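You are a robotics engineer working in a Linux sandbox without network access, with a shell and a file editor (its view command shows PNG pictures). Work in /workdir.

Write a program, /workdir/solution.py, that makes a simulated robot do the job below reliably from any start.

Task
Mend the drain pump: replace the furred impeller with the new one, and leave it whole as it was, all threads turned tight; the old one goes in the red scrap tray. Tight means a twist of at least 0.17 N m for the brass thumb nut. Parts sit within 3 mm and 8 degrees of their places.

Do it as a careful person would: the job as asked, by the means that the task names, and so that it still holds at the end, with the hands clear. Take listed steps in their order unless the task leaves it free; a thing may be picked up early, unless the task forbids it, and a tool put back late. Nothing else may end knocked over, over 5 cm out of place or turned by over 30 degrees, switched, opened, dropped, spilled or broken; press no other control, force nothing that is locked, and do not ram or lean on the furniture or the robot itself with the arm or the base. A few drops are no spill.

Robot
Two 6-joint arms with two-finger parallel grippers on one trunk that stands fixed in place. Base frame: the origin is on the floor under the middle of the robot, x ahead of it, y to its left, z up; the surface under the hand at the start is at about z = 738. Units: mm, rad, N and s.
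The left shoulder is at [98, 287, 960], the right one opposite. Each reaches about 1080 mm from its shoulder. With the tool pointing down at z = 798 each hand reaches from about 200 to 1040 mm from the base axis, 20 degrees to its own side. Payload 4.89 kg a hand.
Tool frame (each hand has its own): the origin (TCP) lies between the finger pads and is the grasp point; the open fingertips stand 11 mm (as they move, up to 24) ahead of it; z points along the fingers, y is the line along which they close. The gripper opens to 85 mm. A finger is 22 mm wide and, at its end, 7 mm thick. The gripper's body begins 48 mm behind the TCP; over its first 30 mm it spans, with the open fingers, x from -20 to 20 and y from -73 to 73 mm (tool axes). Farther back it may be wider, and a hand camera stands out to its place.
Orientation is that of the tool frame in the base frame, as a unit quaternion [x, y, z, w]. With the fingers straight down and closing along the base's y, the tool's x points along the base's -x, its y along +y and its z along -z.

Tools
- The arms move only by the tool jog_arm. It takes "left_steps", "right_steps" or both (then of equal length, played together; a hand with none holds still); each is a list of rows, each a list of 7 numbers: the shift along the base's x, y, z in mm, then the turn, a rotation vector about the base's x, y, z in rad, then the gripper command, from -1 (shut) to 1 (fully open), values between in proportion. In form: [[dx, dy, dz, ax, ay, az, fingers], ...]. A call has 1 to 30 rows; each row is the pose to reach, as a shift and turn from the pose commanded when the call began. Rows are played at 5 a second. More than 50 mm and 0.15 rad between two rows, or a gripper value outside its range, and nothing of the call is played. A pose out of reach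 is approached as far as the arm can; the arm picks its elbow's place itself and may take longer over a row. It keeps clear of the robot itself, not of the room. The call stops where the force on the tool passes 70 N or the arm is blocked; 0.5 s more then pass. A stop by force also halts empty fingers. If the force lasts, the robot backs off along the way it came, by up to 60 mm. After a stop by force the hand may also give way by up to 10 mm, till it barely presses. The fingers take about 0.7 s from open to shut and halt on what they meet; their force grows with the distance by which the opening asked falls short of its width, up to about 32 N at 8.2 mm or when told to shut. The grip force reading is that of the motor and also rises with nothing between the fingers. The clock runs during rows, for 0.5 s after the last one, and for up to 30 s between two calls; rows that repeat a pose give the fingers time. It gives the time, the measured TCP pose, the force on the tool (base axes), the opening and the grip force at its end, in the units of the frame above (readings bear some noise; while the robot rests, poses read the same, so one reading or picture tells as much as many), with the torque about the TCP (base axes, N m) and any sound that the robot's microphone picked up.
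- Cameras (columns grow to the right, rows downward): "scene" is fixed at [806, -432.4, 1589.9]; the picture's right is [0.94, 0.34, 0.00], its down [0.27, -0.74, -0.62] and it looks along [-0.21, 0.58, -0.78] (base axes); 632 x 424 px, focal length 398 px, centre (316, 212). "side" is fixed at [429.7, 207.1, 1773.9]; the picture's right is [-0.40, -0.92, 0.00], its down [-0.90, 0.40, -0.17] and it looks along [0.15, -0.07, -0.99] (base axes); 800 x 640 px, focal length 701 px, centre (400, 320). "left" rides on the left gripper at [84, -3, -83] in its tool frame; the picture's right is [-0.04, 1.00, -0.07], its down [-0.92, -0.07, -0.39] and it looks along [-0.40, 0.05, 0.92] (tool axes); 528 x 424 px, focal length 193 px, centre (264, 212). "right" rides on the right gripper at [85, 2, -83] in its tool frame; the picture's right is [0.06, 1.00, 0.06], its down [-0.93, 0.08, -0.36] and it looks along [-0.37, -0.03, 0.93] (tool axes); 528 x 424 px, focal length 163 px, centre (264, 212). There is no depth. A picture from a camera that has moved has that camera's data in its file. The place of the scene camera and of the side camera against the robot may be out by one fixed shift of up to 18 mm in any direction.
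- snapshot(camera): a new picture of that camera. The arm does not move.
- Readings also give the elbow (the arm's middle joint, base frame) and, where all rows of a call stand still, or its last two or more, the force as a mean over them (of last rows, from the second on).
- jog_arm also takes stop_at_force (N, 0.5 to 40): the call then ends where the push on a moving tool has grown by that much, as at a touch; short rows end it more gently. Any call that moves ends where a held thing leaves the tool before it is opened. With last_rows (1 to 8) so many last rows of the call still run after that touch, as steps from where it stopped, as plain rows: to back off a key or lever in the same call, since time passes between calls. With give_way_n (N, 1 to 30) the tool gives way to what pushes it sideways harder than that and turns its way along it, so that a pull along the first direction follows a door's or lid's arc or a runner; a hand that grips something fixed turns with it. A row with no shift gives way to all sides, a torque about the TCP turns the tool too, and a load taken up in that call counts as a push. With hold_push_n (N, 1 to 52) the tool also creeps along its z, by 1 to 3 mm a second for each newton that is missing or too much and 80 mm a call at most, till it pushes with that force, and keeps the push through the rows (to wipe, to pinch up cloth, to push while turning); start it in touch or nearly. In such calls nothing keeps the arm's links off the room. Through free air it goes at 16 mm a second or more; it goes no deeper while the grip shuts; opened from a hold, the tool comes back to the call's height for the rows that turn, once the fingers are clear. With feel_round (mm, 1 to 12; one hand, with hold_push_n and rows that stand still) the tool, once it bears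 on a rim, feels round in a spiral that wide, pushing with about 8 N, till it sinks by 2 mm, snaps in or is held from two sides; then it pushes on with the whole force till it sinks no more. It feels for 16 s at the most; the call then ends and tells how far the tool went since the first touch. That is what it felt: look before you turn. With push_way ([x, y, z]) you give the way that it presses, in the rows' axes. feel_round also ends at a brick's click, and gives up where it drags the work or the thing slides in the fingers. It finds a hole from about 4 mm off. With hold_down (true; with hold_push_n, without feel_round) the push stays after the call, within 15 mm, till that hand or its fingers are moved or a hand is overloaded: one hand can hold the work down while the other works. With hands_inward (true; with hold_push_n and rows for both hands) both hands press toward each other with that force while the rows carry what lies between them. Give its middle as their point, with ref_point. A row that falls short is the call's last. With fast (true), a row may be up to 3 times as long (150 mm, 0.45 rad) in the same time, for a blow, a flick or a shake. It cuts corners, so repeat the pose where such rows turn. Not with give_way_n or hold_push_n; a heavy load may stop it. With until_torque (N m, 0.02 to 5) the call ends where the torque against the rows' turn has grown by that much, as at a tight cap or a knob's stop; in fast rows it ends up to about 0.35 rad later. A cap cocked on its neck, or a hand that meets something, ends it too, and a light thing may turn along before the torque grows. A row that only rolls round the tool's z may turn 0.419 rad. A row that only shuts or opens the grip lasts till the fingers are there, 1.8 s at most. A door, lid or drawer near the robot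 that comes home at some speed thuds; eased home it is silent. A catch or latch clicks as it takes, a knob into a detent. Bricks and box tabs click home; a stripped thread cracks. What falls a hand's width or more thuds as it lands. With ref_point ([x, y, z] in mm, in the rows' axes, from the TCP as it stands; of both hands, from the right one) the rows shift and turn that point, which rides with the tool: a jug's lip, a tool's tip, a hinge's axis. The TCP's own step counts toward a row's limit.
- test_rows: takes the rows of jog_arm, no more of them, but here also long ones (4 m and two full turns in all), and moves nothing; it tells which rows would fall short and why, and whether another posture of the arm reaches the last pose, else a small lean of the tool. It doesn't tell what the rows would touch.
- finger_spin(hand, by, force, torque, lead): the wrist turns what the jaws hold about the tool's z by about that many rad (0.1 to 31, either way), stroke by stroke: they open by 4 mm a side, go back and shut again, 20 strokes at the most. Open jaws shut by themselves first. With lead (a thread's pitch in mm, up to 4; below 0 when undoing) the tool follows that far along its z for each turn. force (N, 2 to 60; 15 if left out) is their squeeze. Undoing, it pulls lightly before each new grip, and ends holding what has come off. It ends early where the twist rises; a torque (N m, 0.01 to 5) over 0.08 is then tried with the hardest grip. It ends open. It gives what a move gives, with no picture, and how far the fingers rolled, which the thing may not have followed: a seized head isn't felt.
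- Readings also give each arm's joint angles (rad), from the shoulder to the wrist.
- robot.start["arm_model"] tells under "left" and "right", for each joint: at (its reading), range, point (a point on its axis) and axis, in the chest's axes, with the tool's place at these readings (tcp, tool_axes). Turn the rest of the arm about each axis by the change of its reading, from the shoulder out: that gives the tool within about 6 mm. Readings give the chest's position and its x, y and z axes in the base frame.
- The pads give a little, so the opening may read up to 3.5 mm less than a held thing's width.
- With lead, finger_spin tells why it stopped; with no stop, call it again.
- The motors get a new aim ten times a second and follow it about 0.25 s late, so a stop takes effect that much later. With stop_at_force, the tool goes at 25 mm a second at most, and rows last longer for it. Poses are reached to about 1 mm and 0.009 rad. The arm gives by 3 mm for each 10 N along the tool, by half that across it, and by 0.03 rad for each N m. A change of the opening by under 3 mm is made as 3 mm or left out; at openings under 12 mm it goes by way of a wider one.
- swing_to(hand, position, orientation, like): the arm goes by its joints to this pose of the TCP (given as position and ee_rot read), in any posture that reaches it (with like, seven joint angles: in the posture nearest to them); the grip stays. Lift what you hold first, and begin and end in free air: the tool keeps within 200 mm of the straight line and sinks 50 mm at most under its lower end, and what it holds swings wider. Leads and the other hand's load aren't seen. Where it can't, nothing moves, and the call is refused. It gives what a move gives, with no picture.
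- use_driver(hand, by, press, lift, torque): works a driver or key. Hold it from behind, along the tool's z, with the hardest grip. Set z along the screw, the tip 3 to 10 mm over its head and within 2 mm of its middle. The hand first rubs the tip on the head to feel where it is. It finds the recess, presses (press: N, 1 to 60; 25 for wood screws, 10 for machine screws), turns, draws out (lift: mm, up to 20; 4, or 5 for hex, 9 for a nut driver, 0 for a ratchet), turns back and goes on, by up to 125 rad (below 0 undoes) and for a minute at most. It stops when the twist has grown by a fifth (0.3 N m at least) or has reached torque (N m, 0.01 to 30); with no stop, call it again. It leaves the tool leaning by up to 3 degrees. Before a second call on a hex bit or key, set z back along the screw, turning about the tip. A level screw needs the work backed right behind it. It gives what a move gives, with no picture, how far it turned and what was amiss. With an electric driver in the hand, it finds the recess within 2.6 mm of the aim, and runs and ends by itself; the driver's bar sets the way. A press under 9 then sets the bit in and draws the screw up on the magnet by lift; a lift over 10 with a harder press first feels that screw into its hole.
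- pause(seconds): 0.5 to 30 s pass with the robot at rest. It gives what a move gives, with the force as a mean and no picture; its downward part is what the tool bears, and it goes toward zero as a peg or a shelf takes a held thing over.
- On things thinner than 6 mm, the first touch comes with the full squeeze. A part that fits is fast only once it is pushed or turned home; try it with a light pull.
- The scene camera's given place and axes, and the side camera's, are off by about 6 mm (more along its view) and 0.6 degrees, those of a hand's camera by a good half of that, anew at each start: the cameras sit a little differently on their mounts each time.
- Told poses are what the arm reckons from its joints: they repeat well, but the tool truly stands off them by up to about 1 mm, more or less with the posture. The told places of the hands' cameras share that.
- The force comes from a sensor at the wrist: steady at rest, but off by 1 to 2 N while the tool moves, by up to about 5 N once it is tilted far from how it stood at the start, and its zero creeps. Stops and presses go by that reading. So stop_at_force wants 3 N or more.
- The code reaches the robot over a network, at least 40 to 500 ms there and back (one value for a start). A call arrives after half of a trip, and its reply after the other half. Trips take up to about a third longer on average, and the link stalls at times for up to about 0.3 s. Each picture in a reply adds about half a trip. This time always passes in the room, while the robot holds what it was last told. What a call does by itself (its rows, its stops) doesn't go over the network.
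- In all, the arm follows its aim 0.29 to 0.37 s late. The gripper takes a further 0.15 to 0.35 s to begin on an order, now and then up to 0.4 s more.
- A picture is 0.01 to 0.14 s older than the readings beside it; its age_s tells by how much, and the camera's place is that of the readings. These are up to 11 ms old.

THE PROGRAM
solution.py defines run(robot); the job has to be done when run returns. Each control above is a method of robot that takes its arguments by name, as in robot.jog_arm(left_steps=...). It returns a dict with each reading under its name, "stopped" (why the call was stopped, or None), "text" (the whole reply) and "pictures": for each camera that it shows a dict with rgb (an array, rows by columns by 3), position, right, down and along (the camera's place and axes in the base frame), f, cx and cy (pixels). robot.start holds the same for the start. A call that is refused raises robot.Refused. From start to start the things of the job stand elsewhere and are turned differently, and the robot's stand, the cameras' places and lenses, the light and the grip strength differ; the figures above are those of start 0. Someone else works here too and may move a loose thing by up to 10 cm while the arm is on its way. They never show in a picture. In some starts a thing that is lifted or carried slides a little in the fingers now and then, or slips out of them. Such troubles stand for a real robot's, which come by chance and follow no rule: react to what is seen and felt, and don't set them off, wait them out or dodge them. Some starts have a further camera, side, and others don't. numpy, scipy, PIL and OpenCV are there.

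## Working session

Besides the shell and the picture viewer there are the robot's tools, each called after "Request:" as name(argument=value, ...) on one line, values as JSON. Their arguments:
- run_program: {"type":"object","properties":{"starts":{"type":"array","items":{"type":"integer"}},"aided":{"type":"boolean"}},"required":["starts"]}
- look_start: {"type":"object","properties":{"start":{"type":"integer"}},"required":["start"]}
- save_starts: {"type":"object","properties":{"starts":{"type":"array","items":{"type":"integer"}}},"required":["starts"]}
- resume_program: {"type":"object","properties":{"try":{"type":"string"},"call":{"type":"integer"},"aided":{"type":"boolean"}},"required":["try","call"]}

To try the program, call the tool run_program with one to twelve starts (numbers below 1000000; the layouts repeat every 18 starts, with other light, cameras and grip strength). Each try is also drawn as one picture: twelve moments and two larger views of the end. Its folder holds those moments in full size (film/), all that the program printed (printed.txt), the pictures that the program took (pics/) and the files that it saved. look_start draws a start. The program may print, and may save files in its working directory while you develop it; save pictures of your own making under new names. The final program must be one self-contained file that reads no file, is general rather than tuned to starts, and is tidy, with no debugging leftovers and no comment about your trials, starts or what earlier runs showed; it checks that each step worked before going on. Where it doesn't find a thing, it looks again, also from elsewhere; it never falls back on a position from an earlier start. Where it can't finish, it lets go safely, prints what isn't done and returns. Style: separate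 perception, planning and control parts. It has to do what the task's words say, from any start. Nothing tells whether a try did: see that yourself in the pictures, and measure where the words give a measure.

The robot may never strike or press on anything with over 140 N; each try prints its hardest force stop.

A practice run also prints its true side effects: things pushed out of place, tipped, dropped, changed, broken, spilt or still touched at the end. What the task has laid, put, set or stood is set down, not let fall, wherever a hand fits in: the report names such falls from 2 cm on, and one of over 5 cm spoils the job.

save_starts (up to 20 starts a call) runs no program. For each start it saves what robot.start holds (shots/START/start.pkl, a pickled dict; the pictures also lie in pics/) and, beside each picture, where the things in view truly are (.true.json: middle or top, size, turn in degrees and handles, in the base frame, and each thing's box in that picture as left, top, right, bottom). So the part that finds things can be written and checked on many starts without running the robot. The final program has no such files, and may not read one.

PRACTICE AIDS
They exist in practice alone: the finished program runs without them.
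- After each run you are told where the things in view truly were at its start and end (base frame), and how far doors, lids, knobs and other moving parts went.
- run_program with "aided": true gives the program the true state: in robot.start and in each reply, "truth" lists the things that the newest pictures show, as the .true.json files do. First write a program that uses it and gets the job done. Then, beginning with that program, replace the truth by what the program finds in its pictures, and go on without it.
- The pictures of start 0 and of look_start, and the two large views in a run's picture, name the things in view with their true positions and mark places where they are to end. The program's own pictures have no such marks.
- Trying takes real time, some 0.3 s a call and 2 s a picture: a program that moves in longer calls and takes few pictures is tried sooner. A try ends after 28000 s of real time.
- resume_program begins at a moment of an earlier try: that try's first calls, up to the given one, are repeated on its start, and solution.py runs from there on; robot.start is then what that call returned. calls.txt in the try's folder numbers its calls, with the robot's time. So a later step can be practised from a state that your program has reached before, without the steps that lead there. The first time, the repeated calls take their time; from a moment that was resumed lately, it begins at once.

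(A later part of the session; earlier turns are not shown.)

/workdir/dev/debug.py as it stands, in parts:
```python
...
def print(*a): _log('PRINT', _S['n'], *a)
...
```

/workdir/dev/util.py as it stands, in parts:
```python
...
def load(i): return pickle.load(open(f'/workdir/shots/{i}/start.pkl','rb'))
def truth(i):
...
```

```bash
cd /workdir/dev && cat src/c_perception.py src/d_planning.py; cat lg.sh mk.sh
```

```text
# ======================================================================================
# Perception: colour spots suggest where a thing is; fitting its edges tells exactly.
# ======================================================================================

CALIBRATION_SLACK = (0.05, 4, 4, 0, 0.008, 0.008, 0.008)


def sample(image, pixels):
    """Bilinear look-up at an array of pixel positions."""
    grid = (pixels.reshape(pixels.shape[0], -1, 2) - 0.5).astype(np.float32)
    values = cv2.remap(image, grid, None, cv2.INTER_LINEAR, borderMode=cv2.BORDER_REPLICATE)
    return values.reshape(pixels.shape[:-1] + image.shape[2:])


class View:
    """A picture with its camera.

    A hand camera also has its gripper, and the error of its told place: a shift in the
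    tool's axes and a turn in its own, in one array that all its views share.
    """

    def __init__(self, picture, gripper=None, error=None):
        self.colours = np.log(np.asarray(picture["rgb"], np.float32) + 30)
        self.focal = picture["f"]
        self.centre = np.array([picture["cx"], picture["cy"]], float)
        axes = np.column_stack([picture[name] for name in ("right", "down", "along")])
        self.told = Pose(picture["position"], Rotation.from_matrix(axes).as_matrix())
        self.gripper, self.error = gripper, error
        grey = self.colours.mean(axis=2, keepdims=True)
        self.vivid = cv2.GaussianBlur(grey + 2 * (self.colours - grey), (0, 0), 0.6)
        self.faint, self.directions = self._edge_directions()

    def _edge_directions(self):
        """The contrast of mere grain, and each clear edge's direction as a doubled angle."""
        dx, dy = (cv2.Scharr(self.vivid, cv2.CV_32F, i, 1 - i) / 32 for i in (1, 0))
        xx, yy, xy = (dx * dx).sum(axis=2), (dy * dy).sum(axis=2), (dx * dy).sum(axis=2)
        faint = max(0.03, 2 * float(np.sqrt(np.median(xx + yy))))
        return faint, np.dstack([xx - yy, 2 * xy]) / (xx + yy + faint ** 2)[..., None]

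    @property
    def camera(self):
        if self.error is None:
            return self.told
        return Pose(self.told.p + self.gripper.pose.R @ self.error[:3],
                    self.told.R @ turn(self.error[3:]))

    def project(self, points):
        local = self.camera.inverse().apply(points)
        return self.centre + self.focal * local[..., :2] / np.maximum(local[..., 2:], 1.0)

    def pixel_size(self, point):
        return length(point - self.camera.p) / self.focal

    def shows(self, points, blockers=()):
        pixels, eye = self.project(points), self.camera.p
        shown = np.all((pixels > 4) & (pixels < np.array(self.colours.shape[1::-1]) - 4), axis=1)
        for thing in list(blockers) + [self.gripper] * (self.gripper is not None):
            shown[shown] = ~thing.hides(points[shown], eye)
        return shown

    def edges_of(self, thing, blockers):
        """The indices, places and pictured normals of the thing's edge samples in sight."""
        points, tangents = thing.outline(self.camera.p)
        side_on = length(np.cross(tangents, unit(points - self.camera.p))) > 0.3
        seen = np.flatnonzero(side_on & self.shows(points, blockers))
        along = unit(self.project(points[seen] + tangents[seen]) - self.project(points[seen]))
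        return seen, points[seen], along[:, ::-1] * (1, -1)

    def nearest_edges(self, pixels, normals, reach):
        """For each pixel the best edge within reach along its normal, and its weight."""
        steps = np.arange(-reach - 1, reach + 1.25, 0.5)
        lines = pixels[:, None] + steps[:, None] * normals[:, None]
        aside = (normals[:, ::-1] * (1, -1))[:, None]
        profile = sum(sample(self.vivid, lines + k * aside) for k in (-0.8, 0, 0.8)) / 3
        slope = length(profile[:, 2:] - profile[:, :-2])
        before, here, after = slope[:, :-2], slope[:, 1:-1], slope[:, 2:]
        places = steps[2:-2] + 0.25 * (after - before) / np.maximum(2 * here - before - after, 1e-6)
        strength = (here >= before) * (here > after) * here
        best = np.arange(len(pixels)), np.argmax(strength * np.exp(-(steps[2:-2] / reach) ** 2), axis=1)
        weights = strength[best] ** 2 / (strength[best] ** 2 + (2 * self.faint) ** 2)
        return pixels + np.where(weights > 0, places[best], 0)[:, None] * normals, weights


def agreement(thing, views, blockers=(), shifts=np.zeros((1, 3)), blurred=None):
    """How well the pictures' edges run along the thing's, up to 1, for each shift of it."""
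    total, count = np.zeros(len(shifts)), 0
    for i, view in enumerate(views):
        _, points, normals = view.edges_of(thing, [thing, *blockers])
        if len(points):
            x, y = normals.T
            found = sample(blurred[i] if blurred else view.directions,
                           view.project(points + shifts[:, None]))
            total += found[..., 0] @ (x * x - y * y) + found[..., 1] @ (2 * x * y)
            count += len(points)
    return total / max(count, 0.25 * len(thing.shape.points))


def fit(slack, views, blockers=(), reaches=(3, 2, 1.5, 1.5), axes=np.eye(3), calibrate=False):
    """Move things until their edges lie on those in the views.

    slack maps each thing to how far off its pose may be: three shifts and three turns, in
    the given axes. With calibrate, the things' size and the camera's error are fitted too.
    """
    things = list(slack)
    poses, middles = [t.pose for t in things], [t.middle for t in things]
    spread = np.concatenate([slack[t] for t in things] + [CALIBRATION_SLACK] * calibrate)
    size, error = things[0].size, np.copy(views[0].error)

    def apply(state):
        change = state * spread
        for i, thing in enumerate(things):
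            shift, R = axes @ change[6 * i:6 * i + 3], turn(axes @ change[6 * i + 3:6 * i + 6])
            thing.pose = Pose(middles[i] + shift + R @ (poses[i].p - middles[i]), R @ poses[i].R)
            if calibrate:
                thing.size = size + change[-7]
        if calibrate:
            views[0].error[:] = error + change[-6:]

    def misses(state, matches):
        apply(state)
        return np.concatenate([
            ((view.project(thing.outline(view.camera.p)[0][seen]) - found) * normals).sum(axis=1)
            for view, thing, seen, normals, found, _ in matches])

    state, free = np.zeros(len(spread)), np.flatnonzero(spread)
    for reach in reaches:
        matches = []
        for view, thing in itertools.product(views, things):
            seen, points, normals = view.edges_of(thing, [*things, *blockers])
            if len(seen):
                matches.append((view, thing, seen, normals,
                                *view.nearest_edges(view.project(points), normals, reach)))
        if not matches:
            break
        strength = np.concatenate([match[-1] for match in matches])
        miss = misses(state, matches)
        slopes = np.column_stack([(misses(state + nudge, matches) - miss) / 0.01
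                                  for nudge in 0.01 * np.eye(len(spread))[free]])
        for _ in range(4):
            weighted = slopes.T * strength / (1 + (3 * miss / reach) ** 2)
            step = np.linalg.solve(weighted @ slopes + np.eye(len(free)),
                                   -weighted @ miss - state[free])
            state[free] += step
            miss = miss + slopes @ step
        apply(state)


def ground(centre, radius, cell):
    """A square grid of level points round the centre."""
    steps = np.arange(-round(radius / cell), round(radius / cell) + 1) * cell
    return centre + np.dstack([*np.meshgrid(steps, steps), np.zeros((len(steps),) * 2)])


def spots(thing, views, radius, count, blockers=()):
    """The likeliest places for the thing's middle: spots of its colour and width."""
    cell = thing.shape.radius / 6
    grid = ground(thing.middle, radius + 12 * cell, cell)
    total, looks = np.zeros(grid.shape[:2]), np.zeros(grid.shape[:2])
    for view in views:
        smooth = cv2.GaussianBlur(view.colours, (0, 0), 1.0)
        tint = cv2.GaussianBlur(sample(smooth, view.project(grid)) @ thing.shape.colour, (0, 0), 2.2)
        around = [np.roll(tint, shift, (0, 1))
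                  for shift in circle(0 * UP, 11, 8)[:, :2].round().astype(int)]
        shown = view.shows(grid.reshape(-1, 3), blockers).reshape(looks.shape)
        total += shown * np.sqrt(np.maximum(tint - np.sort(around, axis=0)[-2], 0))
        looks += shown
    merit = total / (looks + 0.5) * (apart(grid, thing.middle) <= radius)
    places = []
    while len(places) < count and merit.max() > 0:
        places.append(grid[np.unravel_index(merit.argmax(), merit.shape)])
        merit[apart(grid, places[-1]) < 1.5 * thing.shape.radius] = 0
    return places


def attitudes(shape, tilts=(0.0,)):
    """A thing's distinct rotations with its axis at these tilts, closely spaced."""
    found = []
    for tilt in tilts:
        level = abs(np.sin(tilt)) < 0.01
        extent = apart(shape.points, 0).max() * shape.period
        yaws = angles(max(1, round(extent / (6 if level else 10))), shape.period)
        for hinge, yaw in itertools.product(angles(1 if level else 12), yaws):
            found.append(turn(tilt * heading(hinge)) @ turn(yaw * UP))
    return found


def match(thing, views, places, rotations, slack, blockers=(), enough=1.0):
    """The best fit of a thing near these places, in these rotations: (agreement, pose)."""
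    cell = max(1.0, slack[0] / 3)
    levels = np.array([-1, 0, 1]) * slack[2] if slack[2] > 3 else [0]
    shifts = np.vstack([ground(z * UP, 2 * slack[0], cell).reshape(-1, 3) for z in levels])
    blur = [max(0.7, 0.5 * cell / view.pixel_size(thing.middle)) for view in views]
    blurred = [cv2.GaussianBlur(v.directions, (0, 0), b) for v, b in zip(views, blur)]
    best = (0.0, thing.pose)
    for place in places:
        guesses = []
        for R in rotations:
            guess = thing.at(Pose(place - R @ UP * thing.size * thing.shape.height, R))
            merits = agreement(guess, views, blockers, shifts, blurred)
            guess.pose = guess.pose.shifted(shifts[merits.argmax()])
            guesses.append((merits.max(), guess))
        for _, guess in sorted(guesses, key=lambda g: -g[0])[:3]:
            fit({guess: slack}, views, blockers, (round(2 + 2 * max(blur)), 3, 2, 1.5, 1.5))
            merit = agreement(guess, views, blockers)[0]
            if merit > best[0]:
                best = (merit, guess.pose)
        if best[0] > enough:
            break
    return best


def clutter(views, grid, blockers):
    """How far the surface is from bare at each point of a grid: about 0 to 1, 1 if unseen."""
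    worst, looks = np.zeros(grid.shape[:2]), np.zeros(grid.shape[:2])
    for view in views:
        shown = view.shows(grid.reshape(-1, 3), blockers).reshape(looks.shape)
        shown = cv2.erode(shown.astype(np.uint8), np.ones((7, 7), np.uint8))
        edges = length(cv2.GaussianBlur(view.directions, (0, 0), 2.0))
        worst = np.maximum(worst, shown * sample(edges, view.project(grid)))
        looks += shown
    return np.where(looks > 0, worst, 1.0)


class Scene:
    """What is known of the things, kept up to date from views."""

    LIKELY, SURE, SHARP = 0.22, 0.45, 0.6

    def __init__(self):
        self.motor = Thing("pump", MOTOR)
        self.housing = Thing("housing", HOUSING)
        self.nuts = [Thing("thumb nut", NUT) for _ in STUD_ANGLES]
        self.old = Thing("furred impeller", OLD_IMPELLER)
        self.new = Thing("new impeller", NEW_IMPELLER)
        self.tray = Thing("scrap tray", TRAY)
        self.seats = {self.housing: HOUSING_SEAT * UP,
                      self.old: IMPELLER_SEAT * UP, self.new: IMPELLER_SEAT * UP}
        self.seats.update({nut: stud_place(i, NUT_SEAT) for i, nut in enumerate(self.nuts)})
        self.fitted = [self.old, self.housing, *self.nuts]
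        self.held = None

    @property
    def floor(self):
        """The height of the board that the pump stands on."""
        return TABLE_Z + BOARD_THICKNESS if self.motor.pose is None else self.motor.pose.p[2]

    @property
    def skyline(self):
        return self.floor + (HOUSING_SEAT + HOUSING_TOP) * self.motor.size

    def others(self, *things):
        """All things with a known place, except these."""
        return [t for t in (self.motor, self.tray, *self.seats)
                if t.pose is not None and t not in things]

    def seat(self, part):
        return Pose(self.motor.point(self.seats[part]), self.motor.pose.R)

    def gap(self, part):
        """How far a part stands above its seat."""
        return part.pose.p[2] - self.seat(part).p[2]

    def outer_parts(self):
        """The parts on the pump that can be seen."""
        covered = (self.old, self.new) if self.housing in self.fitted else ()
        return [part for part in self.fitted if part not in covered]

    def whole_pump(self):
        shape = MOTOR.joined(*((part.shape, self.seats[part]) for part in self.outer_parts()))
        return Thing("pump", shape, self.motor.pose, self.motor.size)

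    def guess(self, thing, point):
        return thing.at(Pose(at_height(point, self.floor)))

    def put_pump(self, pose):
        """Take the pump, with its parts as they sit on it, to be at this pose."""
        before, self.motor.pose = self.motor.pose, pose
        for part in self.fitted:
            part.pose = self.seat(part) if before is None else pose @ before.inverse() @ part.pose

    def sight_pump(self, views, centre, radius):
        """Find the pump roughly, its height included."""
        pump = self.guess(self.whole_pump(), centre)
        merit, pose = match(pump, views, spots(pump, views, radius, 3), attitudes(pump.shape),
                            (12, 12, 7, 0, 0, 0.1), enough=1.5 * self.LIKELY)
        if merit >= self.LIKELY:
            self.put_pump(pose)
        return merit >= self.LIKELY

    def calibrate(self, views):
        """Measure the parts' size and the hand camera's error on views of the closed pump."""
        pump = self.whole_pump()
        fit({pump: (5, 5, 5, 0, 0, 0.05)}, views, reaches=(10, 8, 6, 4, 3, 2), calibrate=True)
        self.put_pump(pump.pose)
        self.resize(pump.size)
        for part in self.fitted:
            part.pose = self.seat(part)
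        things = [self.motor, *self.outer_parts()]
        fit({thing: (1, 1, 2, 0, 0, 0.02) for thing in things}, views, calibrate=True)
        good = all(agreement(thing, views, things)[0] > self.SURE for thing in things)
        self.resize(self.motor.size if good else 1.0)
        views[0].error[:] *= good
        return good

    def resize(self, size):
        for part in (self.motor, *self.seats):
            part.size = size

    def track_pump(self, views, centre, radius):
        """Follow the pump and its parts; if it has been moved, search round the centre."""
        pump, blockers = self.whole_pump(), self.others(self.motor, *self.fitted)
        nearby = [turn(a * UP) @ pump.pose.R for a in np.linspace(-0.15, 0.15, 7)]
        merit, pose = match(pump, views, [pump.middle], nearby, (3, 3, 0, 0, 0, 0.05), blockers)
        if merit < self.SURE:
            places = [pump.middle, *spots(self.guess(pump, centre), views, radius, 3, blockers)]
            merit, pose = match(pump, views, places, attitudes(pump.shape),
                                (12, 12, 0, 0, 0, 0.1), blockers)
        if merit < self.SURE:
            return False
        self.put_pump(pose)
        slack = {part: (1, 1, 1.5, 0, 0, 0.03) for part in self.outer_parts()}
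        fit({self.motor: (1, 1, 0, 0, 0, 0.02), **slack}, views, blockers)
        return True

    def find(self, thing, views, centre, radius):
        """Find a loose thing, however it lies, within a radius of the centre."""
        guess, blockers = self.guess(thing, centre), self.others(thing)
        twins = [t for t in blockers if t.shape.radius == thing.shape.radius]
        places = [place for place in spots(guess, views, radius, 3 + len(twins), blockers)
                  if all(apart(place, twin.middle) > thing.shape.radius for twin in twins)]
        off = max(4.0, thing.shape.radius / 4)
        slack = (off, off, 4, 0.15, 0.15, 0.15)
        merit, pose = match(guess, views, places, attitudes(thing.shape), slack, blockers)
        if merit < self.SHARP or pose.tilt > 0.1:
            tipped = match(guess, views, places, attitudes(thing.shape, (0.5,)), slack, blockers)
            merit, pose = max((merit, pose), tipped, key=lambda found: found[0])
        if merit < self.SURE:
            return False
        thing.pose = pose
        if pose.tilt < 0.1:
            thing.pose = Pose.facing(thing.middle - thing.size * thing.shape.height * UP, pose.yaw)
        return True

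    def confirm(self, thing, views):
        """Refine a thing's pose, provided that the newest view still shows it there."""
        guess, blockers = thing.at(thing.pose), self.others(thing)
        tilt = 0.1 if thing.pose.tilt > 0.1 else 0.0
        fit({guess: (1.5, 1.5, 2, tilt, tilt, 0.05)}, views, blockers, (4, 3, 2, 1.5, 1.5))
        there = agreement(guess, views[-1:], blockers)[0] >= 0.8 * self.SURE
        if there:
            thing.pose = guess.pose
        return there

    def see_held(self, view):
        """The pose of the held thing in this view from the hand, or None if it isn't seen."""
        hand, thing = view.gripper.pose, self.held
        steps = np.arange(-8, 8.5, 0.5)
        shifts = box(steps, (0,), steps[::2]) @ hand.R.T
        merits = agreement(thing, [view], (), shifts) - 0.01 * length(shifts)
        guess = thing.at(thing.pose.shifted(shifts[merits.argmax()]))
        fit({guess: (1, 0.3, 1, 0.01, 0.08, 0.03)}, [view], axes=hand.R)
        return guess.pose if agreement(guess, [view])[0] >= 0.8 * self.SURE else None


# ======================================================================================
# Planning: what an arm can reach, how to take a thing, where to put it, where to hold.
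# ======================================================================================

WRIST_LIMIT = 2.8
CAMERA_CORNERS = box((-112, -60), (-25, 25), (62, 115))
WRIST_CORNERS = np.vstack([circle(z * UP, 42, 8) for z in (80, 160, 240)])


class Reach:
    """An arm's geometry: its upright first axis, with the tool set off to one side."""

    TOOL, SET_OFF, WRIST_LINK, STRETCH = 242.0, 133.0, 100.0, 803.0

    def __init__(self, base):
        self.base = np.asarray(base, float)
        self.side = np.sign(self.base[1])

    def neutral_yaw(self, point):
        """The hand's yaw over this point with the wrist in the middle of its range."""
        return bearing(point - self.base) + self.side * np.arcsin(self.SET_OFF / apart(point, self.base))

    def wrist(self, pose):
        return wrap(pose.yaw - self.neutral_yaw(pose.apply(self.TOOL * UP)))

    def over(self, point, wrist=0.0):
        """The upright hand at this point, with this wrist angle."""
        return Pose.facing(point, self.neutral_yaw(point) + wrist)

    def excess(self, pose):
        """How far a pose of the hand lies beyond reach; negative if it is within it."""
        span = pose.apply(self.TOOL * UP) - self.base
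        out = np.sqrt(apart(span, 0) ** 2 - self.SET_OFF ** 2) - self.WRIST_LINK
        return np.hypot(out, span[2]) - self.STRETCH

    def inward(self, point):
        return unit((self.base - point) * FLAT)

    def drawn_in(self, pose):
        """The pose, moved towards the arm as far as needed to reach it."""
        while self.excess(pose) > 0:
            pose = pose.shifted(3 * self.inward(pose.p))
        return pose

    def leant(self, pose, pivot, lift):
        """The pose, leant about a pivot as far as needed to reach it from lift above."""
        R = turn(0.02 * np.cross(UP, self.inward(pivot)))
        while self.excess(pose.shifted(lift * UP)) > 0:
            pose = Pose(pivot + R @ (pose.p - pivot), R @ pose.R)
            if pose.tilt > 0.9:
                raise Setback("the place is out of reach")
        return pose


class Hold:
    """How a part is pinched: its width there, and the heights of the pinch and the fingertips."""

    def __init__(self, part):
        k = part.size
        if part.shape is NUT:
            self.width, self.tips, spare = 2 * NUT_RADIUS * k, NUT_TOP * k - 8.2, 8.5
        elif part.shape is HOUSING:
            self.width, self.tips, spare = 2 * INLET_RADIUS * k, HOUSING_TOP * k - 16.0, 17.0
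        else:
            self.width, self.tips, spare = 2 * HUB_RADIUS * k, VANE_TOP * k + 1.8, 13.0
        self.opening = self.width + spare
        self.pinch = self.tips + 5.0

    def grasp(self, twist, pitch=0.0):
        """The hand's pose in the part's frame; a pitch tips it about the line of the pinch."""
        R = turn(twist * UP) @ turn((0, pitch, 0))
        return Pose(self.pinch * UP + R @ UP * (fingertip_reach(0) - self.pinch + self.tips), R)


def hand_corners(opening):
    return np.vstack([gripper_shape(opening).corners, CAMERA_CORNERS, WRIST_CORNERS])


def plan_grasp(reach, part, obstacles, goal=None):
    """A reachable, clear pose of the hand on a part, as nearly along its axis as can be."""
    hold = Hold(part)
    corners = hand_corners(hold.opening)
    for pitch in np.arange(0, 1.6, 0.1):
        options = []
        for twist, way in itertools.product(angles(24), (1, -1) if pitch else (1,)):
            grasp = hold.grasp(twist, way * pitch)
            hand = part.pose @ grasp
            wrist = max(abs(reach.wrist(pose @ grasp)) for pose in (part.pose, goal or part.pose))
            if hand.tilt > 1.1 or wrist > WRIST_LIMIT - 0.3 or reach.excess(hand.shifted(40 * UP)) > 0:
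                continue
            points = hand.apply(corners)
            room = min(thing.clearance(points) for thing in obstacles)
            if room > 2 and points[:, 2].min() > part.lowest + 1:
                options.append((wrist + 4 * abs(hand.R[2, 1]) + 2 * hand.R[2, 0]
                                - min(room, 30) / 10, hand))
        if options:
            return min(options, key=lambda option: option[0])[1]
    raise Setback(f"the hand can't get at the {part.name}")


def plan_parking(reach, scene, wish, views):
    """A bare spot near the wished place for the held part, out of the other hand's way."""
    cell, part = 3.0, scene.held
    grid, others = ground(wish, 240, cell), scene.others(part)
    radius = part.size * apart(part.shape.corners, 0).max()
    patch = cv2.getStructuringElement(cv2.MORPH_ELLIPSE, (2 * round((radius + 22) / cell) + 1,) * 2)
    cost = 5 * np.maximum(cv2.dilate(clutter(views, grid, others), patch), 0.2) + apart(grid, wish) / 120
    cost += 2 * ((grid[..., 1] - scene.motor.pose.p[1]) * reach.side < 0)
    cost += np.maximum(apart(grid, reach.base) - reach.STRETCH, 0) / 20
    for thing in others:
        room = apart(grid, thing.pose.p) - apart(thing.corners, thing.pose.p).max() - radius
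        cost += np.maximum(30 - room, 0) / 5
    return grid[np.unravel_index(cost.argmin(), cost.shape)]


def plan_hold_down(reach, motor, on_plate):
    """Where the other hand's shut fingertips bear on the pump, coming in at a slant.

    A corner of the wooden base keeps the pump from turning and leaves the nuts free. The
    plate, between two studs, keeps it from lifting.
    """
    way = bearing(reach.base - motor.pose.p)
    if on_plate:
        points, slant = [34 * heading(a + np.pi) + PLATE_TOP * UP for a in STUD_ANGLES], 0.96
    else:
        points, slant = box((-65, 65), (-48, 48), (BASE_TOP,)), 0.87
    point = min(motor.point(points), key=lambda p: apart(p, reach.base))
    outward = bearing(point - motor.pose.p)
    way = outward + np.clip(wrap(way - outward), -0.7, 0.7)
    pose = Pose.facing(point, way + reach.side * np.pi / 2, slant * heading(way + np.pi / 2))
    return pose @ Pose((0, 7 * np.sign(pose.R[2, 1]), fingertip_reach(0)))


#!/bin/bash
# lg.sh run from to
awk -v a=$2 -v b=$3 '{n=($1~/^[0-9]+$/)?$1:$2} n>=a&&n<=b&&$2!="snap"' /workdir/runs/$1/log.txt | sed -E 's/ tilt 0\/0//g; s/thumb nut/nut/g; s/ +/ /g; s/\[ /[/g; s/ \]/]/g; s/-?0\. /0 /g; s/\. / /g; s/\.\]/]/g; s/stopped in row ([0-9]+) \([a-z]+ hand\):/STOP \1/; s/; the commanded pose.*//' | cut -c1-${4:-190}
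#!/bin/bash
cd /workdir/dev && cat src/*.py > main.py && python3 -m pyflakes main.py 2>/dev/null; cat main.py debug.py $1 > ../solution.py && (cd /tmp && python3 -c "import runpy;runpy.run_path('/workdir/solution.py')") && wc -l main.py
```

```bash
cd /workdir/dev && ./lg.sh 015_start9 225 285 170
```

```text
 225 t513 l 1 [0 0 0 0 0 0 -0.2] -> [710.1 259.2 790.8] w-0.00 F [-0.2 0.9 0.1] T 0.01 o 31.6 g 0.0 H16
 226 t515 l 4 [0 0.1 25 0 0 0 -0.2] -> [709.1 259.3 815.5] w-0.00 F [0.2 0.3 -0.2] T -0.01 o 31.6 g 0.0 H16
STEP 226 t515 remove_housing
 227 t517 l 5 [0 0 99.7 0 0 0 -0.2] -> [709.2 259.3 914.9] w-0.00 F [0.2 0.1 0] T 0.0 o 31.6 g 0.1 H16
 228 t520 l 10 [60.1 -145.2 0 0 0 -1.2 0.6] -> [769.3 113.8 914.9] w-1.00 F [0.2 0.7 1] T 0.0 o 70.7 g 0.1 H16
 230 t522 l 8 [0 0 0 0 0 2 0.6] -> [769.6 114.1 914.6] w0.99 F [0.2 0.6 -0.6] T -0.01 o 70.7 g 0.0 H16
SEE 231 track_pump 0.3s True 0.71 pump [769.1 114.1 756.8] err [0.1 0.1 -1.2] yaw 0.5 | 0.82 housing [769.2 115.1 825.3] err [-0.8 0.1 -0.7] yaw 0.5
 232 t526 l 11 [-0.5 1.2 -4.8 0 0 -1 0.1] -> [769.2 115.7 910.5] w-0.00 F [0.3 0.2 0.1] T 0.02 o 47.7 g 0.1 H15
SEE 233 confirm 0.0s True 0.80 housing [769.2 115 825.2] err [-0.8 0 -0.8] yaw 0.5
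 234 t528 l 2 [0 -0.1 -3.1 0 0 0 0.1] -> [768.8 116.1 907.5] w-0.00 F [0.2 0.3 0.3] T 0.01 o 47.7 g 0.1 H16
 235 t530 l 8 [0 0 -22 0 0 0 0.1] stop_at_force=5 -> [769.5 115.2 885.5] w-0.00 F [0.4 0.1 -0.4] T 0.02 o 47.7 g 0.0 H16
 236 t532 l 2 [0 0 0 0 0 0 0.1] -> [769.5 115.2 885.6] w-0.00 F [0.3 0.1 0] T 0.01 o 47.7 g 0.1 H16
 237 t534 l 1 [0 0 0 0 0 0 -1] -> [769 115.1 885.3] w-0.00 F [0.6 0.1 0.3] T 0.01 o 31.6 g 74.0 H16
 238 t536 l 7 [0 0 8 0 0 0 -1] -> [769.3 115.2 893] w-0.00 F [0 0.6 -0.7] T 0.0 o 31.6 g 73.8 H16
 239 t538 l 8 [0 0 25 0 0 0 -1] -> [769.2 115.8 918.4] w-0.00 F [-0.1 -0.3 -0.4] T 0.0 o 31.6 g 73.5 H16
SEE 240 see_held 0.0s believed housing [769.1 115.5 858.6] err [-0.9 -0.5 -0.4] yaw 0.5 | seen 0.76 housing [770.5 115.6 858.1] err [0.5 -0.4 -1.2] yaw 0.5 tilt 1/0 inhan
 241 t540 l 3 [0 0 33.6 0 0 0 -1] -> [768.6 115.6 951.7] w-0.00 F [-0.1 0.1 0.1] T -0.02 o 31.6 g 73.4 H16
 242 t543 l 11 [-30.1 189 0 0 0 1.3 -1] -> [739.1 304.7 952.1] w0.99 F [0.1 -0.3 -0.5] T 0.0 o 31.6 g 73.6 H15
 244 t546 l 8 [0 0 0 0 0 -2 -1] -> [738.6 304.3 951.8] w-1.00 F [0.3 -0.2 -1] T 0.0 o 31.6 g 73.8 H16
 246 t551 l 15 [-0.6 153 -74.7 0 0 1.2 -1] -> [738.4 457.2 877.2] w-0.01 F [0 0.6 -0.3] T 0.01 o 31.6 g 74.1 H16
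 247 t554 l 10 [0 0 -50 0 0 0 -1] stop_at_force=4 -> [738.6 458.1 827.4] w-0.01 F [-0.4 0.3 -1.2] T 0.01 o 31.6 g 73.6 H16
 248 t557 l 20 [0 0 -29.2 0 0 0 -1] stop_at_force=4 -> [738.5 457.7 817.4] w-0.01 F [0.3 0.8 -0.6] T 0.0 o 31.6 g 73.9 H16 STOP 10 the force on the tool changed by as muc
 249 t558 l 1 [0 0 0 0 0 0 0.1] -> [738.5 457.7 816.6] w-0.01 F [0.4 0.5 -0.4] T 0.0 o 48.0 g 0.1 H16
 250 t560 l 4 [0.2 0.3 25 0 0 0 0.1] -> [738.1 457.3 841.9] w-0.01 F [0.1 0.2 -0.2] T 0.0 o 48.0 g 0.0 H16
STEP 250 t560 scrap_old
 251 t562 r 8 [0 0 25 0 0 0 -1] -> [688.4 61.2 812.6] w-1.71 F [1.3 -1.9 0.4] T 0.19 o 0.0 g 44.9 H-0
 252 t564 r 4 [-55 -41.5 57.9 0 0 0 -1] -> [632.9 18.8 870.6] w-1.73 F [1.7 -1.9 0.5] T 0.22 o 0.0 g 44.3 H-0
 253 t570 r 25 [-143.5 -439.7 209.5 0.7 0.9 -2.3 -1] -> [489.4 -420.4 1080.3] w-0.00 F [1 -0.6 -0.1] T 0.01 o 0.0 g 44.5 H-0
 254 t572 l 4 [0 0 72.8 0 0 0 0.1] -> [738.7 457.5 914.5] w-0.01 F [-0.1 0.6 -0.2] T -0.01 o 48.0 g 0.1 H-0
 255 t575 l 13 [30.4 -343.3 0 0 0 -1.5 0.6] -> [769.5 114.4 914.2] w-1.00 F [0.1 0.4 -0.3] T 0.01 o 70.1 g 0.0 H-0
 257 t578 l 8 [0 0 0 0 0 2 0.6] -> [769.6 114.4 914.4] w1.00 F [0.1 0.6 -0.2] T 0.01 o 70.1 g 0.1 H0
SEE 258 track_pump 0.4s True 0.83 pump [769.3 114 756.8] err [0.3 0 -1.2] yaw 0.4 | 0.65 furred impeller [769.3 114 827.7] err [0.3 0 -0.3] yaw 0.6
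 259 t583 l 14 [0.1 -0.1 -24.1 0 0 -3.6 -0.4] -> [769.4 114.4 890.4] w-2.57 F [0.3 0.1 -0.3] T 0.02 o 26.4 g 0.1 H-0
SEE 260 confirm 0.0s True 0.61 furred impeller [769.2 114.2 827.5] err [0.2 0.2 -0.5] yaw 0.5
 261 t584 l 2 [0 0.2 -3.1 0 0 0 -0.4] -> [769.2 114.2 887.5] w-2.57 F [-0.3 0.1 0.4] T 0.01 o 26.4 g 0.0 H-0
 262 t587 l 8 [0 0 -22 0 0 0 -0.4] stop_at_force=5 -> [769.1 114.1 865.5] w-2.57 F [-0.2 0.2 -0.7] T 0.01 o 26.4 g 0.0 H-0
 263 t588 l 2 [0 0 0 0 0 0 -0.4] -> [769.1 114.1 865.7] w-2.57 F [0.2 0.2 -0.9] T 0.01 o 26.4 g 0.0 H-0
 264 t590 l 1 [0 0 0 0 0 0 -1] -> [769.2 114 865.8] w-2.57 F [0.4 0.1 -0.7] T -0.03 o 13.3 g 73.3 H-0
 265 t596 r 24 [208.9 532.8 -204.9 -0.8 -0.8 2 -1] -> [698.7 112.3 875.5] w-1.43 F [0 -2.4 0.8] T 0.2 o 0.0 g 44.1 H-1
 266 t598 r 7 [23.2 8.2 -24.2 0 0 0 -1] stop_at_force=8 -> [722.3 120.8 851.5] w-1.44 F [0.7 -1.7 0.9] T 0.15 o 0.0 g 44.5 H-0
 267 t600 r 11 [0 0 -16 0 0 0 -1] stop_at_force=5 -> [722 120.9 844.3] w-1.44 F [0.3 -1.9 1.8] T 0.18 o 0.0 g 44.2 H-0 STOP 9 the force on the tool changed by as much as 
 268 t603 r 8 [0 0 0 0 0 0 -1] hold_push_n=28 hold_down=1 -> [721.5 120.7 844] w-1.44 F [-0.7 -4 27.5] T 0.21 o 0.0 g 44.3 H-1
 269 t606 l 9 [0 0 6 0 0 0 -1] -> [769 114.1 865.9] w-2.57 F [5.4 -0.3 -12.8] T 0.04 o 13.3 g 73.6 H28
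 270 t608 l 9 [0 0 6 0 0 0 -1] -> [768.4 114.7 866.8] w-2.57 F [3.8 0.1 -21.9] T 0.05 o 13.3 g 72.9 H29
 271 t611 l 9 [0 0 6 0 0 0 -1] -> [767.6 114.2 871.5] w-2.57 F [-2.8 0.4 -35.2] T -0.05 o 13.3 g 73.5 H30
 272 t614 l 9 [0 0 6 0 0 0 -1] -> [767.3 113.7 877.2] w-2.57 F [-4.4 -0.2 -35.5] T 0.0 o 13.3 g 73.6 H29
 273 t616 l 9 [0 0 6 0 0 0 -1] -> [766.9 113.3 881.5] w-2.57 F [-6.3 -1.7 -36.7] T -0.02 o 13.3 g 73.2 H28
 274 t621 l 18 [0 0 -30.2 0 0 0 -1] -> [774.7 117.5 873] w-2.57 F [8.1 9.1 1.7] T -0.03 o 13.3 g 73.9 H26
PRINT 274 setback: the furred impeller does not come off
 275 t623 l 1 [0 0 0 0 0 0 -0.5] -> [774.6 116.9 873.8] w-2.57 F [0.8 0.1 0.5] T 0.0 o 23.2 g 0.1 H26
 276 t624 l 4 [0 0 25 0 0 0 -0.5] -> [769 114 890.7] w-2.57 F [0.4 1.1 -0.8] T -0.01 o 23.2 g 0.0 H26
 277 t627 r 8 [0 0 25 0 0 0 -1] -> [721.5 120.8 852] w-1.43 F [0.6 -1.7 0.5] T 0.14 o 0.0 g 44.3 H-1
 278 t629 r 4 [-69.4 -24.7 51.7 0 0 0 -1] -> [652.1 96 903.4] w-1.41 F [0.9 -1.6 0.8] T 0.14 o 0.0 g 44.6 H-0
 279 t634 r 22 [-162.2 -516.1 176.3 0.8 0.8 -2 -1] -> [489.6 -419.6 1079.7] w0.00 F [0.4 0 0.4] T -0.01 o 0.0 g 44.2 H-0
 280 t635 l 2 [0 0 24.4 0 0 0 -0.5] -> [769.1 113.9 915.4] w-2.57 F [-0.1 0.5 0.4] T 0.0 o 23.2 g 0.0 H0
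 281 t638 l 7 [0 -0.2 0 0 0 1.6 0.6] -> [769.1 113.8 915.3] w-1.00 F [-0.3 0.5 -0.1] T 0.0 o 70.7 g 0.1 H0
 283 t640 l 8 [0 0 0 0 0 2 0.6] -> [769.1 113.8 915.3] w1.00 F [-0.4 -0.6 -0.1] T 0.01 o 70.7 g 0.0 H0
SEE 284 track_pump 5.9s True 0.83 pump [783.5 115.2 756.8] err [-0.5 -0.8 -1.2] yaw 0.6 | 0.69 furred impeller [783.6 115.2 827.6] err [-0.4 -0.8 -0.4] yaw -0.3
 285 t650 l 14 [14.2 1.2 -24.1 0 0 -3.6 -0.4] -> [783.2 115.3 890.7] w-2.59 F [0.1 0.1 0.1] T 0.01 o 26.0 g 0.1 H1
```

```bash
cd /workdir/dev && for r in 014_start1 015_start0 015_start2 015_start4 015_start6 015_start10 015_start9; do echo $r; for n in $(grep "hold_push_n=28" ../runs/$r/log.txt | awk '{print $1}'); do ./lg.sh $r $((n+1)) $((n+4)) 120 | grep "0 0 6 0"; done; done; ls ../runs/015_start9 ../runs/015_start9/film
```

```text
014_start1
015_start0
 258 t524 l 9 [0 0 6 0 0 0 -1] -> [646.7 313 861] w-2.29 F [1.5 0.6 -0.2] T 0.02 o 12.8 g 31.6 H27 heard: pop
 259 t527 l 9 [0 0 6 0 0 0 -1] -> [647.1 312.9 867.7] w-2.29 F [0.5 -0.2 -0.5] T 0.03 o 12.8 g 31.8 H27
015_start2
 253 t589 l 9 [0 0 6 0 0 0 -1] -> [703.3 -46 874.6] w-2.16 F [2 0.1 -0.9] T 0.0 o 13.2 g 91.7 H27 heard: pop
 254 t591 l 9 [0 0 6 0 0 0 -1] -> [703.1 -46.2 881.3] w-2.16 F [0.1 0.3 -0.2] T 0.0 o 13.2 g 91.3 H27
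015_start4
 258 t652 l 9 [0 0 6 0 0 0 -1] -> [747.9 -4.4 860.2] w-2.21 F [1.9 0.7 0.1] T -0.01 o 13.7 g 66.7 H29 heard: pop
 259 t655 l 9 [0 0 6 0 0 0 -1] -> [747.2 -4.3 866.1] w-2.21 F [-0.2 -0.4 -0.3] T -0.01 o 13.7 g 67.1 H28
015_start6
 247 t526 l 9 [0 0 6 0 0 0 -1] -> [824.6 109.5 862.3] w-2.02 F [5.2 -1.3 -11] T 0.05 o 13.7 g 87.6 H28
 248 t529 l 9 [0 0 6 0 0 0 -1] -> [824.5 109.6 862.3] w-2.02 F [7.5 -2.3 -21.5] T 0.05 o 13.7 g 87.5 H29
 249 t532 l 9 [0 0 6 0 0 0 -1] -> [824.4 109.7 880.8] w-2.02 F [-0.4 -0.2 -0.2] T 0.0 o 13.7 g 87.8 H28 heard: pop
015_start10
 243 t517 l 9 [0 0 6 0 0 0 -1] -> [650.6 99.4 870.1] w-2.13 F [1 -0.3 -0.7] T 0.0 o 12.5 g 83.1 H27 heard: pop
 244 t520 l 9 [0 0 6 0 0 0 -1] -> [650.5 99.7 875.9] w-2.13 F [-0.5 0.2 -0.8] T -0.03 o 12.5 g 82.7 H27
015_start9
 269 t606 l 9 [0 0 6 0 0 0 -1] -> [769 114.1 865.9] w-2.57 F [5.4 -0.3 -12.8] T 0.04 o 13.3 g 73.6 H28
 270 t608 l 9 [0 0 6 0 0 0 -1] -> [768.4 114.7 866.8] w-2.57 F [3.8 0.1 -21.9] T 0.05 o 13.3 g 72.9 H29
 271 t611 l 9 [0 0 6 0 0 0 -1] -> [767.6 114.2 871.5] w-2.57 F [-2.8 0.4 -35.2] T -0.05 o 13.3 g 73.5 H30
 272 t614 l 9 [0 0 6 0 0 0 -1] -> [767.3 113.7 877.2] w-2.57 F [-4.4 -0.2 -35.5] T 0.0 o 13.3 g 73.6 H29
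 295 t674 l 9 [0 0 6 0 0 0 -1] -> [783.5 115.3 866.4] w-2.59 F [4.8 0.9 -11.6] T 0.04 o 12.7 g 74.0 H28
 296 t676 l 9 [0 0 6 0 0 0 -1] -> [783.1 115.6 866.7] w-2.59 F [4.2 1.1 -20.4] T 0.02 o 12.7 g 74.3 H29
 297 t679 l 9 [0 0 6 0 0 0 -1] -> [782.4 115.4 872.3] w-2.59 F [-3.1 0.8 -33.3] T -0.01 o 13.3 g 73.5 H29
 298 t682 l 9 [0 0 6 0 0 0 -1] -> [782.3 114.5 877.8] w-2.59 F [-4.4 0.5 -34.5] T 0.02 o 13.3 g 74.0 H30
 321 t741 l 9 [0 0 6 0 0 0 -1] -> [798.8 116.4 866.3] w-2.61 F [5.4 0.6 -11.8] T 0.01 o 12.7 g 73.9 H29
 322 t743 l 9 [0 0 6 0 0 0 -1] -> [798.4 116.5 866.6] w-2.61 F [4.2 1 -21.1] T -0.01 o 12.7 g 73.8 H29
 323 t746 l 9 [0 0 6 0 0 0 -1] -> [798.2 116.5 872.1] w-2.62 F [-2.5 0.7 -33.2] T -0.05 o 12.7 g 73.8 H30
 324 t749 l 9 [0 0 6 0 0 0 -1] -> [797.6 116.1 877.4] w-2.61 F [-6 -0.6 -34.6] T 0.01 o 13.3 g 74.2 H28
 347 t810 l 9 [0 0 6 0 0 0 -1] -> [813.5 117.4 866.4] w-2.62 F [5.1 0.1 -11] T 0.0 o 12.7 g 74.0 H29
 348 t813 l 9 [0 0 6 0 0 0 -1] -> [813 117.8 866.8] w-2.62 F [3.8 0.2 -19.7] T -0.04 o 12.7 g 73.8 H29
 349 t816 l 9 [0 0 6 0 0 0 -1] -> [811.6 118 868.2] w-2.62 F [2.4 1.9 -29] T -0.02 o 12.7 g 73.6 H30
 350 t818 l 9 [0 0 6 0 0 0 -1] -> [811.7 117.2 877.5] w-2.62 F [-4.2 1.1 -34] T 0.01 o 13.3 g 73.7 H29
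 373 t878 l 9 [0 0 6 0 0 0 -1] -> [828.2 118.3 866.1] w-2.63 F [5.3 -0.5 -10] T 0.02 o 12.7 g 73.4 H29
 374 t881 l 9 [0 0 6 0 0 0 -1] -> [827.8 118.6 866.6] w-2.63 F [4.5 -0.1 -18.6] T 0.02 o 12.7 g 74.0 H30
 375 t884 l 9 [0 0 6 0 0 0 -1] -> [826.4 119.2 868] w-2.63 F [3.1 2 -27.4] T 0.02 o 12.7 g 73.6 H29
 376 t886 l 9 [0 0 6 0 0 0 -1] -> [826.8 118.2 877] w-2.63 F [-4.8 0.3 -33.6] T 0.01 o 13.3 g 73.4 H30
../runs/015_start9:
calls.txt
film
film.png
log.txt
pics
printed.txt
solution.py
v_0003.pkl
v_0005.pkl
v_0007.pkl
v_0009.pkl
v_0011.pkl
v_0013.pkl
v_0015.pkl
v_0017.pkl
v_0022.pkl
v_0024.pkl
v_0027.pkl
v_0028.pkl
v_0030.pkl
v_0032.pkl
v_0035.pkl
v_0036.pkl
v_0038.pkl
v_0040.pkl
v_0042.pkl
v_0044.pkl
v_0050.pkl
v_0052.pkl
v_0054.pkl
v_0094.pkl
v_0097.pkl
v_0099.pkl
v_0107.pkl
v_0109.pkl
v_0111.pkl
v_0160.pkl
v_0163.pkl
v_0165.pkl
v_0173.pkl
v_0175.pkl
v_0177.pkl
v_0216.pkl
v_0219.pkl
v_0221.pkl
v_0229.pkl
v_0231.pkl
v_0233.pkl
v_0240.pkl
v_0243.pkl
v_0245.pkl
v_0256.pkl
v_0258.pkl
v_0260.pkl
v_0282.pkl
v_0284.pkl
v_0286.pkl
v_0308.pkl
v_0310.pkl
v_0312.pkl
v_0334.pkl
v_0336.pkl
v_0338.pkl
v_0360.pkl
v_0362.pkl
v_0364.pkl

../runs/015_start9/film:
00_0s.png
01_44s.png
02_68s.png
03_107s.png
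04_159s.png
05_225s.png
06_288s.png
07_400s.png
08_551s.png
09_725s.png
10_805s.png
11_915s.png
```

```bash
cd /workdir/dev && cat util.py | head -40; python3 - <<'E'
import json,glob
for s in list(range(18))+[18,22,24,27,36]:
    fs=glob.glob(f'/workdir/shots/{s}/pics/*scene.true.json')
    if not fs: continue
    t=json.load(open(fs[0]))
    t=t if isinstance(t,list) else t.get('things',t)
    if s==0: print([x.get('name') for x in t]); print(t[0])
    for x in t:
        if 'pump' in x['name'] or 'motor' in x['name']: print(s,x['name'],{k:v for k,v in x.items() if k in('middle','turn','turn_deg','size')})
E
```

```text
import pickle,json,glob,numpy as np,cv2
def load(i): return pickle.load(open(f'/workdir/shots/{i}/start.pkl','rb'))
def truth(i):
    seen={}
    for f in glob.glob(f'/workdir/shots/{i}/pics/*.true.json'):
        for t in json.load(open(f))['things']:
            t={k:v for k,v in t.items() if k!='box'}
            seen[json.dumps(t)]=t
    out={}
    for t in seen.values(): out.setdefault(t['name'],[]).append(t)
    return out
def proj(p,X):
    d=np.asarray(X,float)-p['position']
    z=d@p['along']
    return np.stack([p['cx']+p['f']*(d@p['right'])/z,p['cy']+p['f']*(d@p['down'])/z],-1)
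def sheet(ims,cols,path,size=None):
    if size: ims=[cv2.resize(i,size,interpolation=cv2.INTER_AREA if i.shape[1]>size[0] else cv2.INTER_CUBIC) for i in ims]
    h=max(i.shape[0] for i in ims);w=max(i.shape[1] for i in ims)
    rows=-(-len(ims)//cols)
    S=np.zeros((rows*h,cols*w,3),np.uint8)
    for k,i in enumerate(ims):
        if i.ndim==2:i=np.dstack([i]*3)
        S[k//cols*h:k//cols*h+i.shape[0],k%cols*w:k%cols*w+i.shape[1]]=i
    cv2.imwrite(path,S[...,::-1])
def loadpic(path):
    p=json.load(open(path[:-4]+'.json'))
    for k in('position','right','down','along'):p[k]=np.array(p[k])
    p['rgb']=cv2.imread(path)[...,::-1].copy()
    return p
def crop(p,X,w=30,n=400,im=None):
    u,v=proj(p,X);d=(np.array(X)-p['position'])@p['along'];k=n/(2*w*p['f']/d)
    M=np.array([[k,0,n/2-k*u],[0,k,n/2-k*v]]);return cv2.warpAffine(p['rgb'] if im is None else im,M,(n,n),flags=cv2.INTER_CUBIC)
def views(run,tag):
    return [pickle.load(open(f,'rb')) for f in sorted(glob.glob(f'/workdir/runs/{run}/v_*_{tag}.pkl'))]
def tr(p,name): 
    t=p['truth'];t=t['things'] if isinstance(t,dict) else t
    return [x for x in t if x['name']==name]
def ortho(p,c,yaw,z,half,res):
    n=int(2*half/res);g=(np.arange(n)-n/2)*res
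    x,y=np.meshgrid(g,-g);cs,sn=np.cos(yaw),np.sin(yaw)
['pump motor', 'pump housing', 'new impeller', 'brass thumb nut', 'brass thumb nut', 'brass thumb nut', 'furred impeller', 'drain scrap', 'red scrap tray']
{'name': 'pump motor', 'centre': [647.0, 312.0, 803.0], 'size': [158.0, 130.0, 109.0], 'yaw': -79.0, 'tilt': 0, 'foot_top_z': [749.0, 858.0], 'box': [322, 157, 373, 212]}
0 pump motor {'size': [158.0, 130.0, 109.0]}
0 pump housing {'size': [96.0, 109.0, 50.0]}
1 pump motor {'size': [167.0, 137.0, 115.0]}
1 pump housing {'size': [102.0, 115.0, 53.0]}
1 drain pump work board {'size': [792.0, 302.0, 11.0]}
2 pump motor {'size': [160.0, 132.0, 110.0]}
2 pump housing {'size': [98.0, 111.0, 51.0]}
2 drain pump work board {'size': [800.0, 305.0, 11.0]}
3 pump motor {'size': [166.0, 136.0, 114.0]}
3 pump housing {'size': [101.0, 114.0, 53.0]}
3 drain pump work board {'size': [806.0, 307.0, 12.0]}
4 pump motor {'size': [169.0, 139.0, 116.0]}
4 pump housing {'size': [103.0, 117.0, 54.0]}
5 pump motor {'size': [164.0, 135.0, 113.0]}
5 pump housing {'size': [100.0, 114.0, 52.0]}
5 drain pump work board {'size': [815.0, 311.0, 12.0]}
6 pump motor {'size': [169.0, 139.0, 116.0]}
6 pump housing {'size': [103.0, 117.0, 54.0]}
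7 pump motor {'size': [162.0, 134.0, 112.0]}
7 pump housing {'size': [99.0, 112.0, 52.0]}
8 pump motor {'size': [164.0, 135.0, 113.0]}
8 pump housing {'size': [100.0, 113.0, 52.0]}
8 drain pump work board {'size': [814.0, 310.0, 12.0]}
9 pump motor {'size': [161.0, 133.0, 111.0]}
9 pump housing {'size': [99.0, 111.0, 51.0]}
10 pump motor {'size': [158.0, 130.0, 109.0]}
10 pump housing {'size': [96.0, 109.0, 50.0]}
10 drain pump work board {'size': [837.0, 319.0, 12.0]}
11 pump motor {'size': [169.0, 139.0, 117.0]}
11 pump housing {'size': [104.0, 117.0, 54.0]}
11 drain pump work board {'size': [799.0, 305.0, 11.0]}
11 drain pump leaflet {'size': [420.0, 193.0, 265.0]}
12 pump motor {'size': [165.0, 136.0, 113.0]}
12 pump housing {'size': [101.0, 114.0, 52.0]}
12 drain pump work board {'size': [799.0, 304.0, 11.0]}
13 pump motor {'size': [170.0, 140.0, 117.0]}
13 pump housing {'size': [104.0, 117.0, 54.0]}
13 drain pump work board {'size': [814.0, 310.0, 12.0]}
14 pump motor {'size': [165.0, 136.0, 114.0]}
14 pump housing {'size': [101.0, 114.0, 52.0]}
15 pump motor {'size': [160.0, 131.0, 110.0]}
15 pump housing {'size': [98.0, 110.0, 51.0]}
15 drain pump work board {'size': [834.0, 318.0, 12.0]}
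16 pump motor {'size': [159.0, 131.0, 110.0]}
16 pump housing {'size': [98.0, 110.0, 51.0]}
16 drain pump work board {'size': [818.0, 312.0, 12.0]}
17 pump motor {'size': [161.0, 133.0, 111.0]}
17 pump housing {'size': [98.0, 111.0, 51.0]}
17 drain pump work board {'size': [792.0, 302.0, 11.0]}
18 pump motor {'size': [158.0, 130.0, 109.0]}
18 pump housing {'size': [96.0, 109.0, 50.0]}
22 pump motor {'size': [169.0, 139.0, 116.0]}
22 pump housing {'size': [103.0, 117.0, 54.0]}
24 pump motor {'size': [169.0, 139.0, 116.0]}
24 pump housing {'size': [103.0, 117.0, 54.0]}
24 drain pump work board {'size': [796.0, 303.0, 11.0]}
27 pump motor {'size': [161.0, 133.0, 111.0]}
27 pump housing {'size': [99.0, 111.0, 51.0]}
36 pump motor {'size': [158.0, 130.0, 109.0]}
36 pump housing {'size': [96.0, 109.0, 50.0]}
36 drain pump work board {'size': [810.0, 308.0, 12.0]}
```

View /workdir/runs/015_start9/film/10_805s.png

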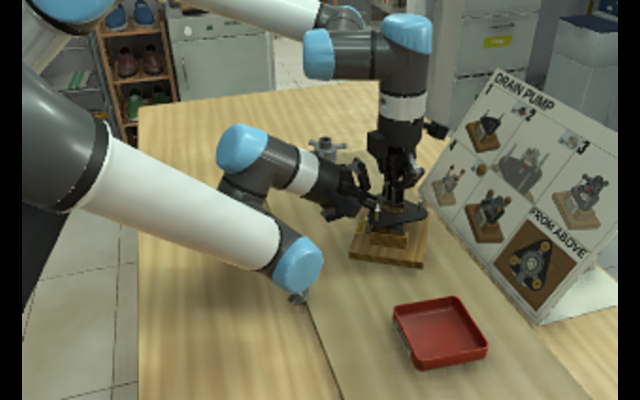

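```bash
cd /workdir/dev && python3 - <<'E'
from util import *
for s in range(18):
    t=truth(s); m=t['pump motor'][0]; c=np.array(m['centre'])
    way=np.degrees(np.arctan2(-287-c[1],98-c[0]))
    w=lambda a:(a+180)%360-180
    def rel(n): 
        return [tuple((np.array(x['centre'])-c)[:2].astype(int).tolist()) for x in t.get(n,[])]
    print(s,c[:2],m['yaw'],'helper dir',round(way),'studs rel',[round(w(m['yaw']+a-way)) for a in (90,210,330)],'new',rel('new impeller'),'tray',rel('red scrap tray'),'scrap',rel('drain scrap'),[x['size'] for x in t.get('drain scrap',[])], [k for k in t if k not in ('pump motor','pump housing','new impeller','brass thumb nut','furred impeller','drain scrap','red scrap tray','drain pump work board','drain pump leaflet')])
E
```

```text
Traceback (most recent call last):
  File "<stdin>", line 8, in <module>
  File "<stdin>", line 7, in rel
KeyError: 'centre'
```

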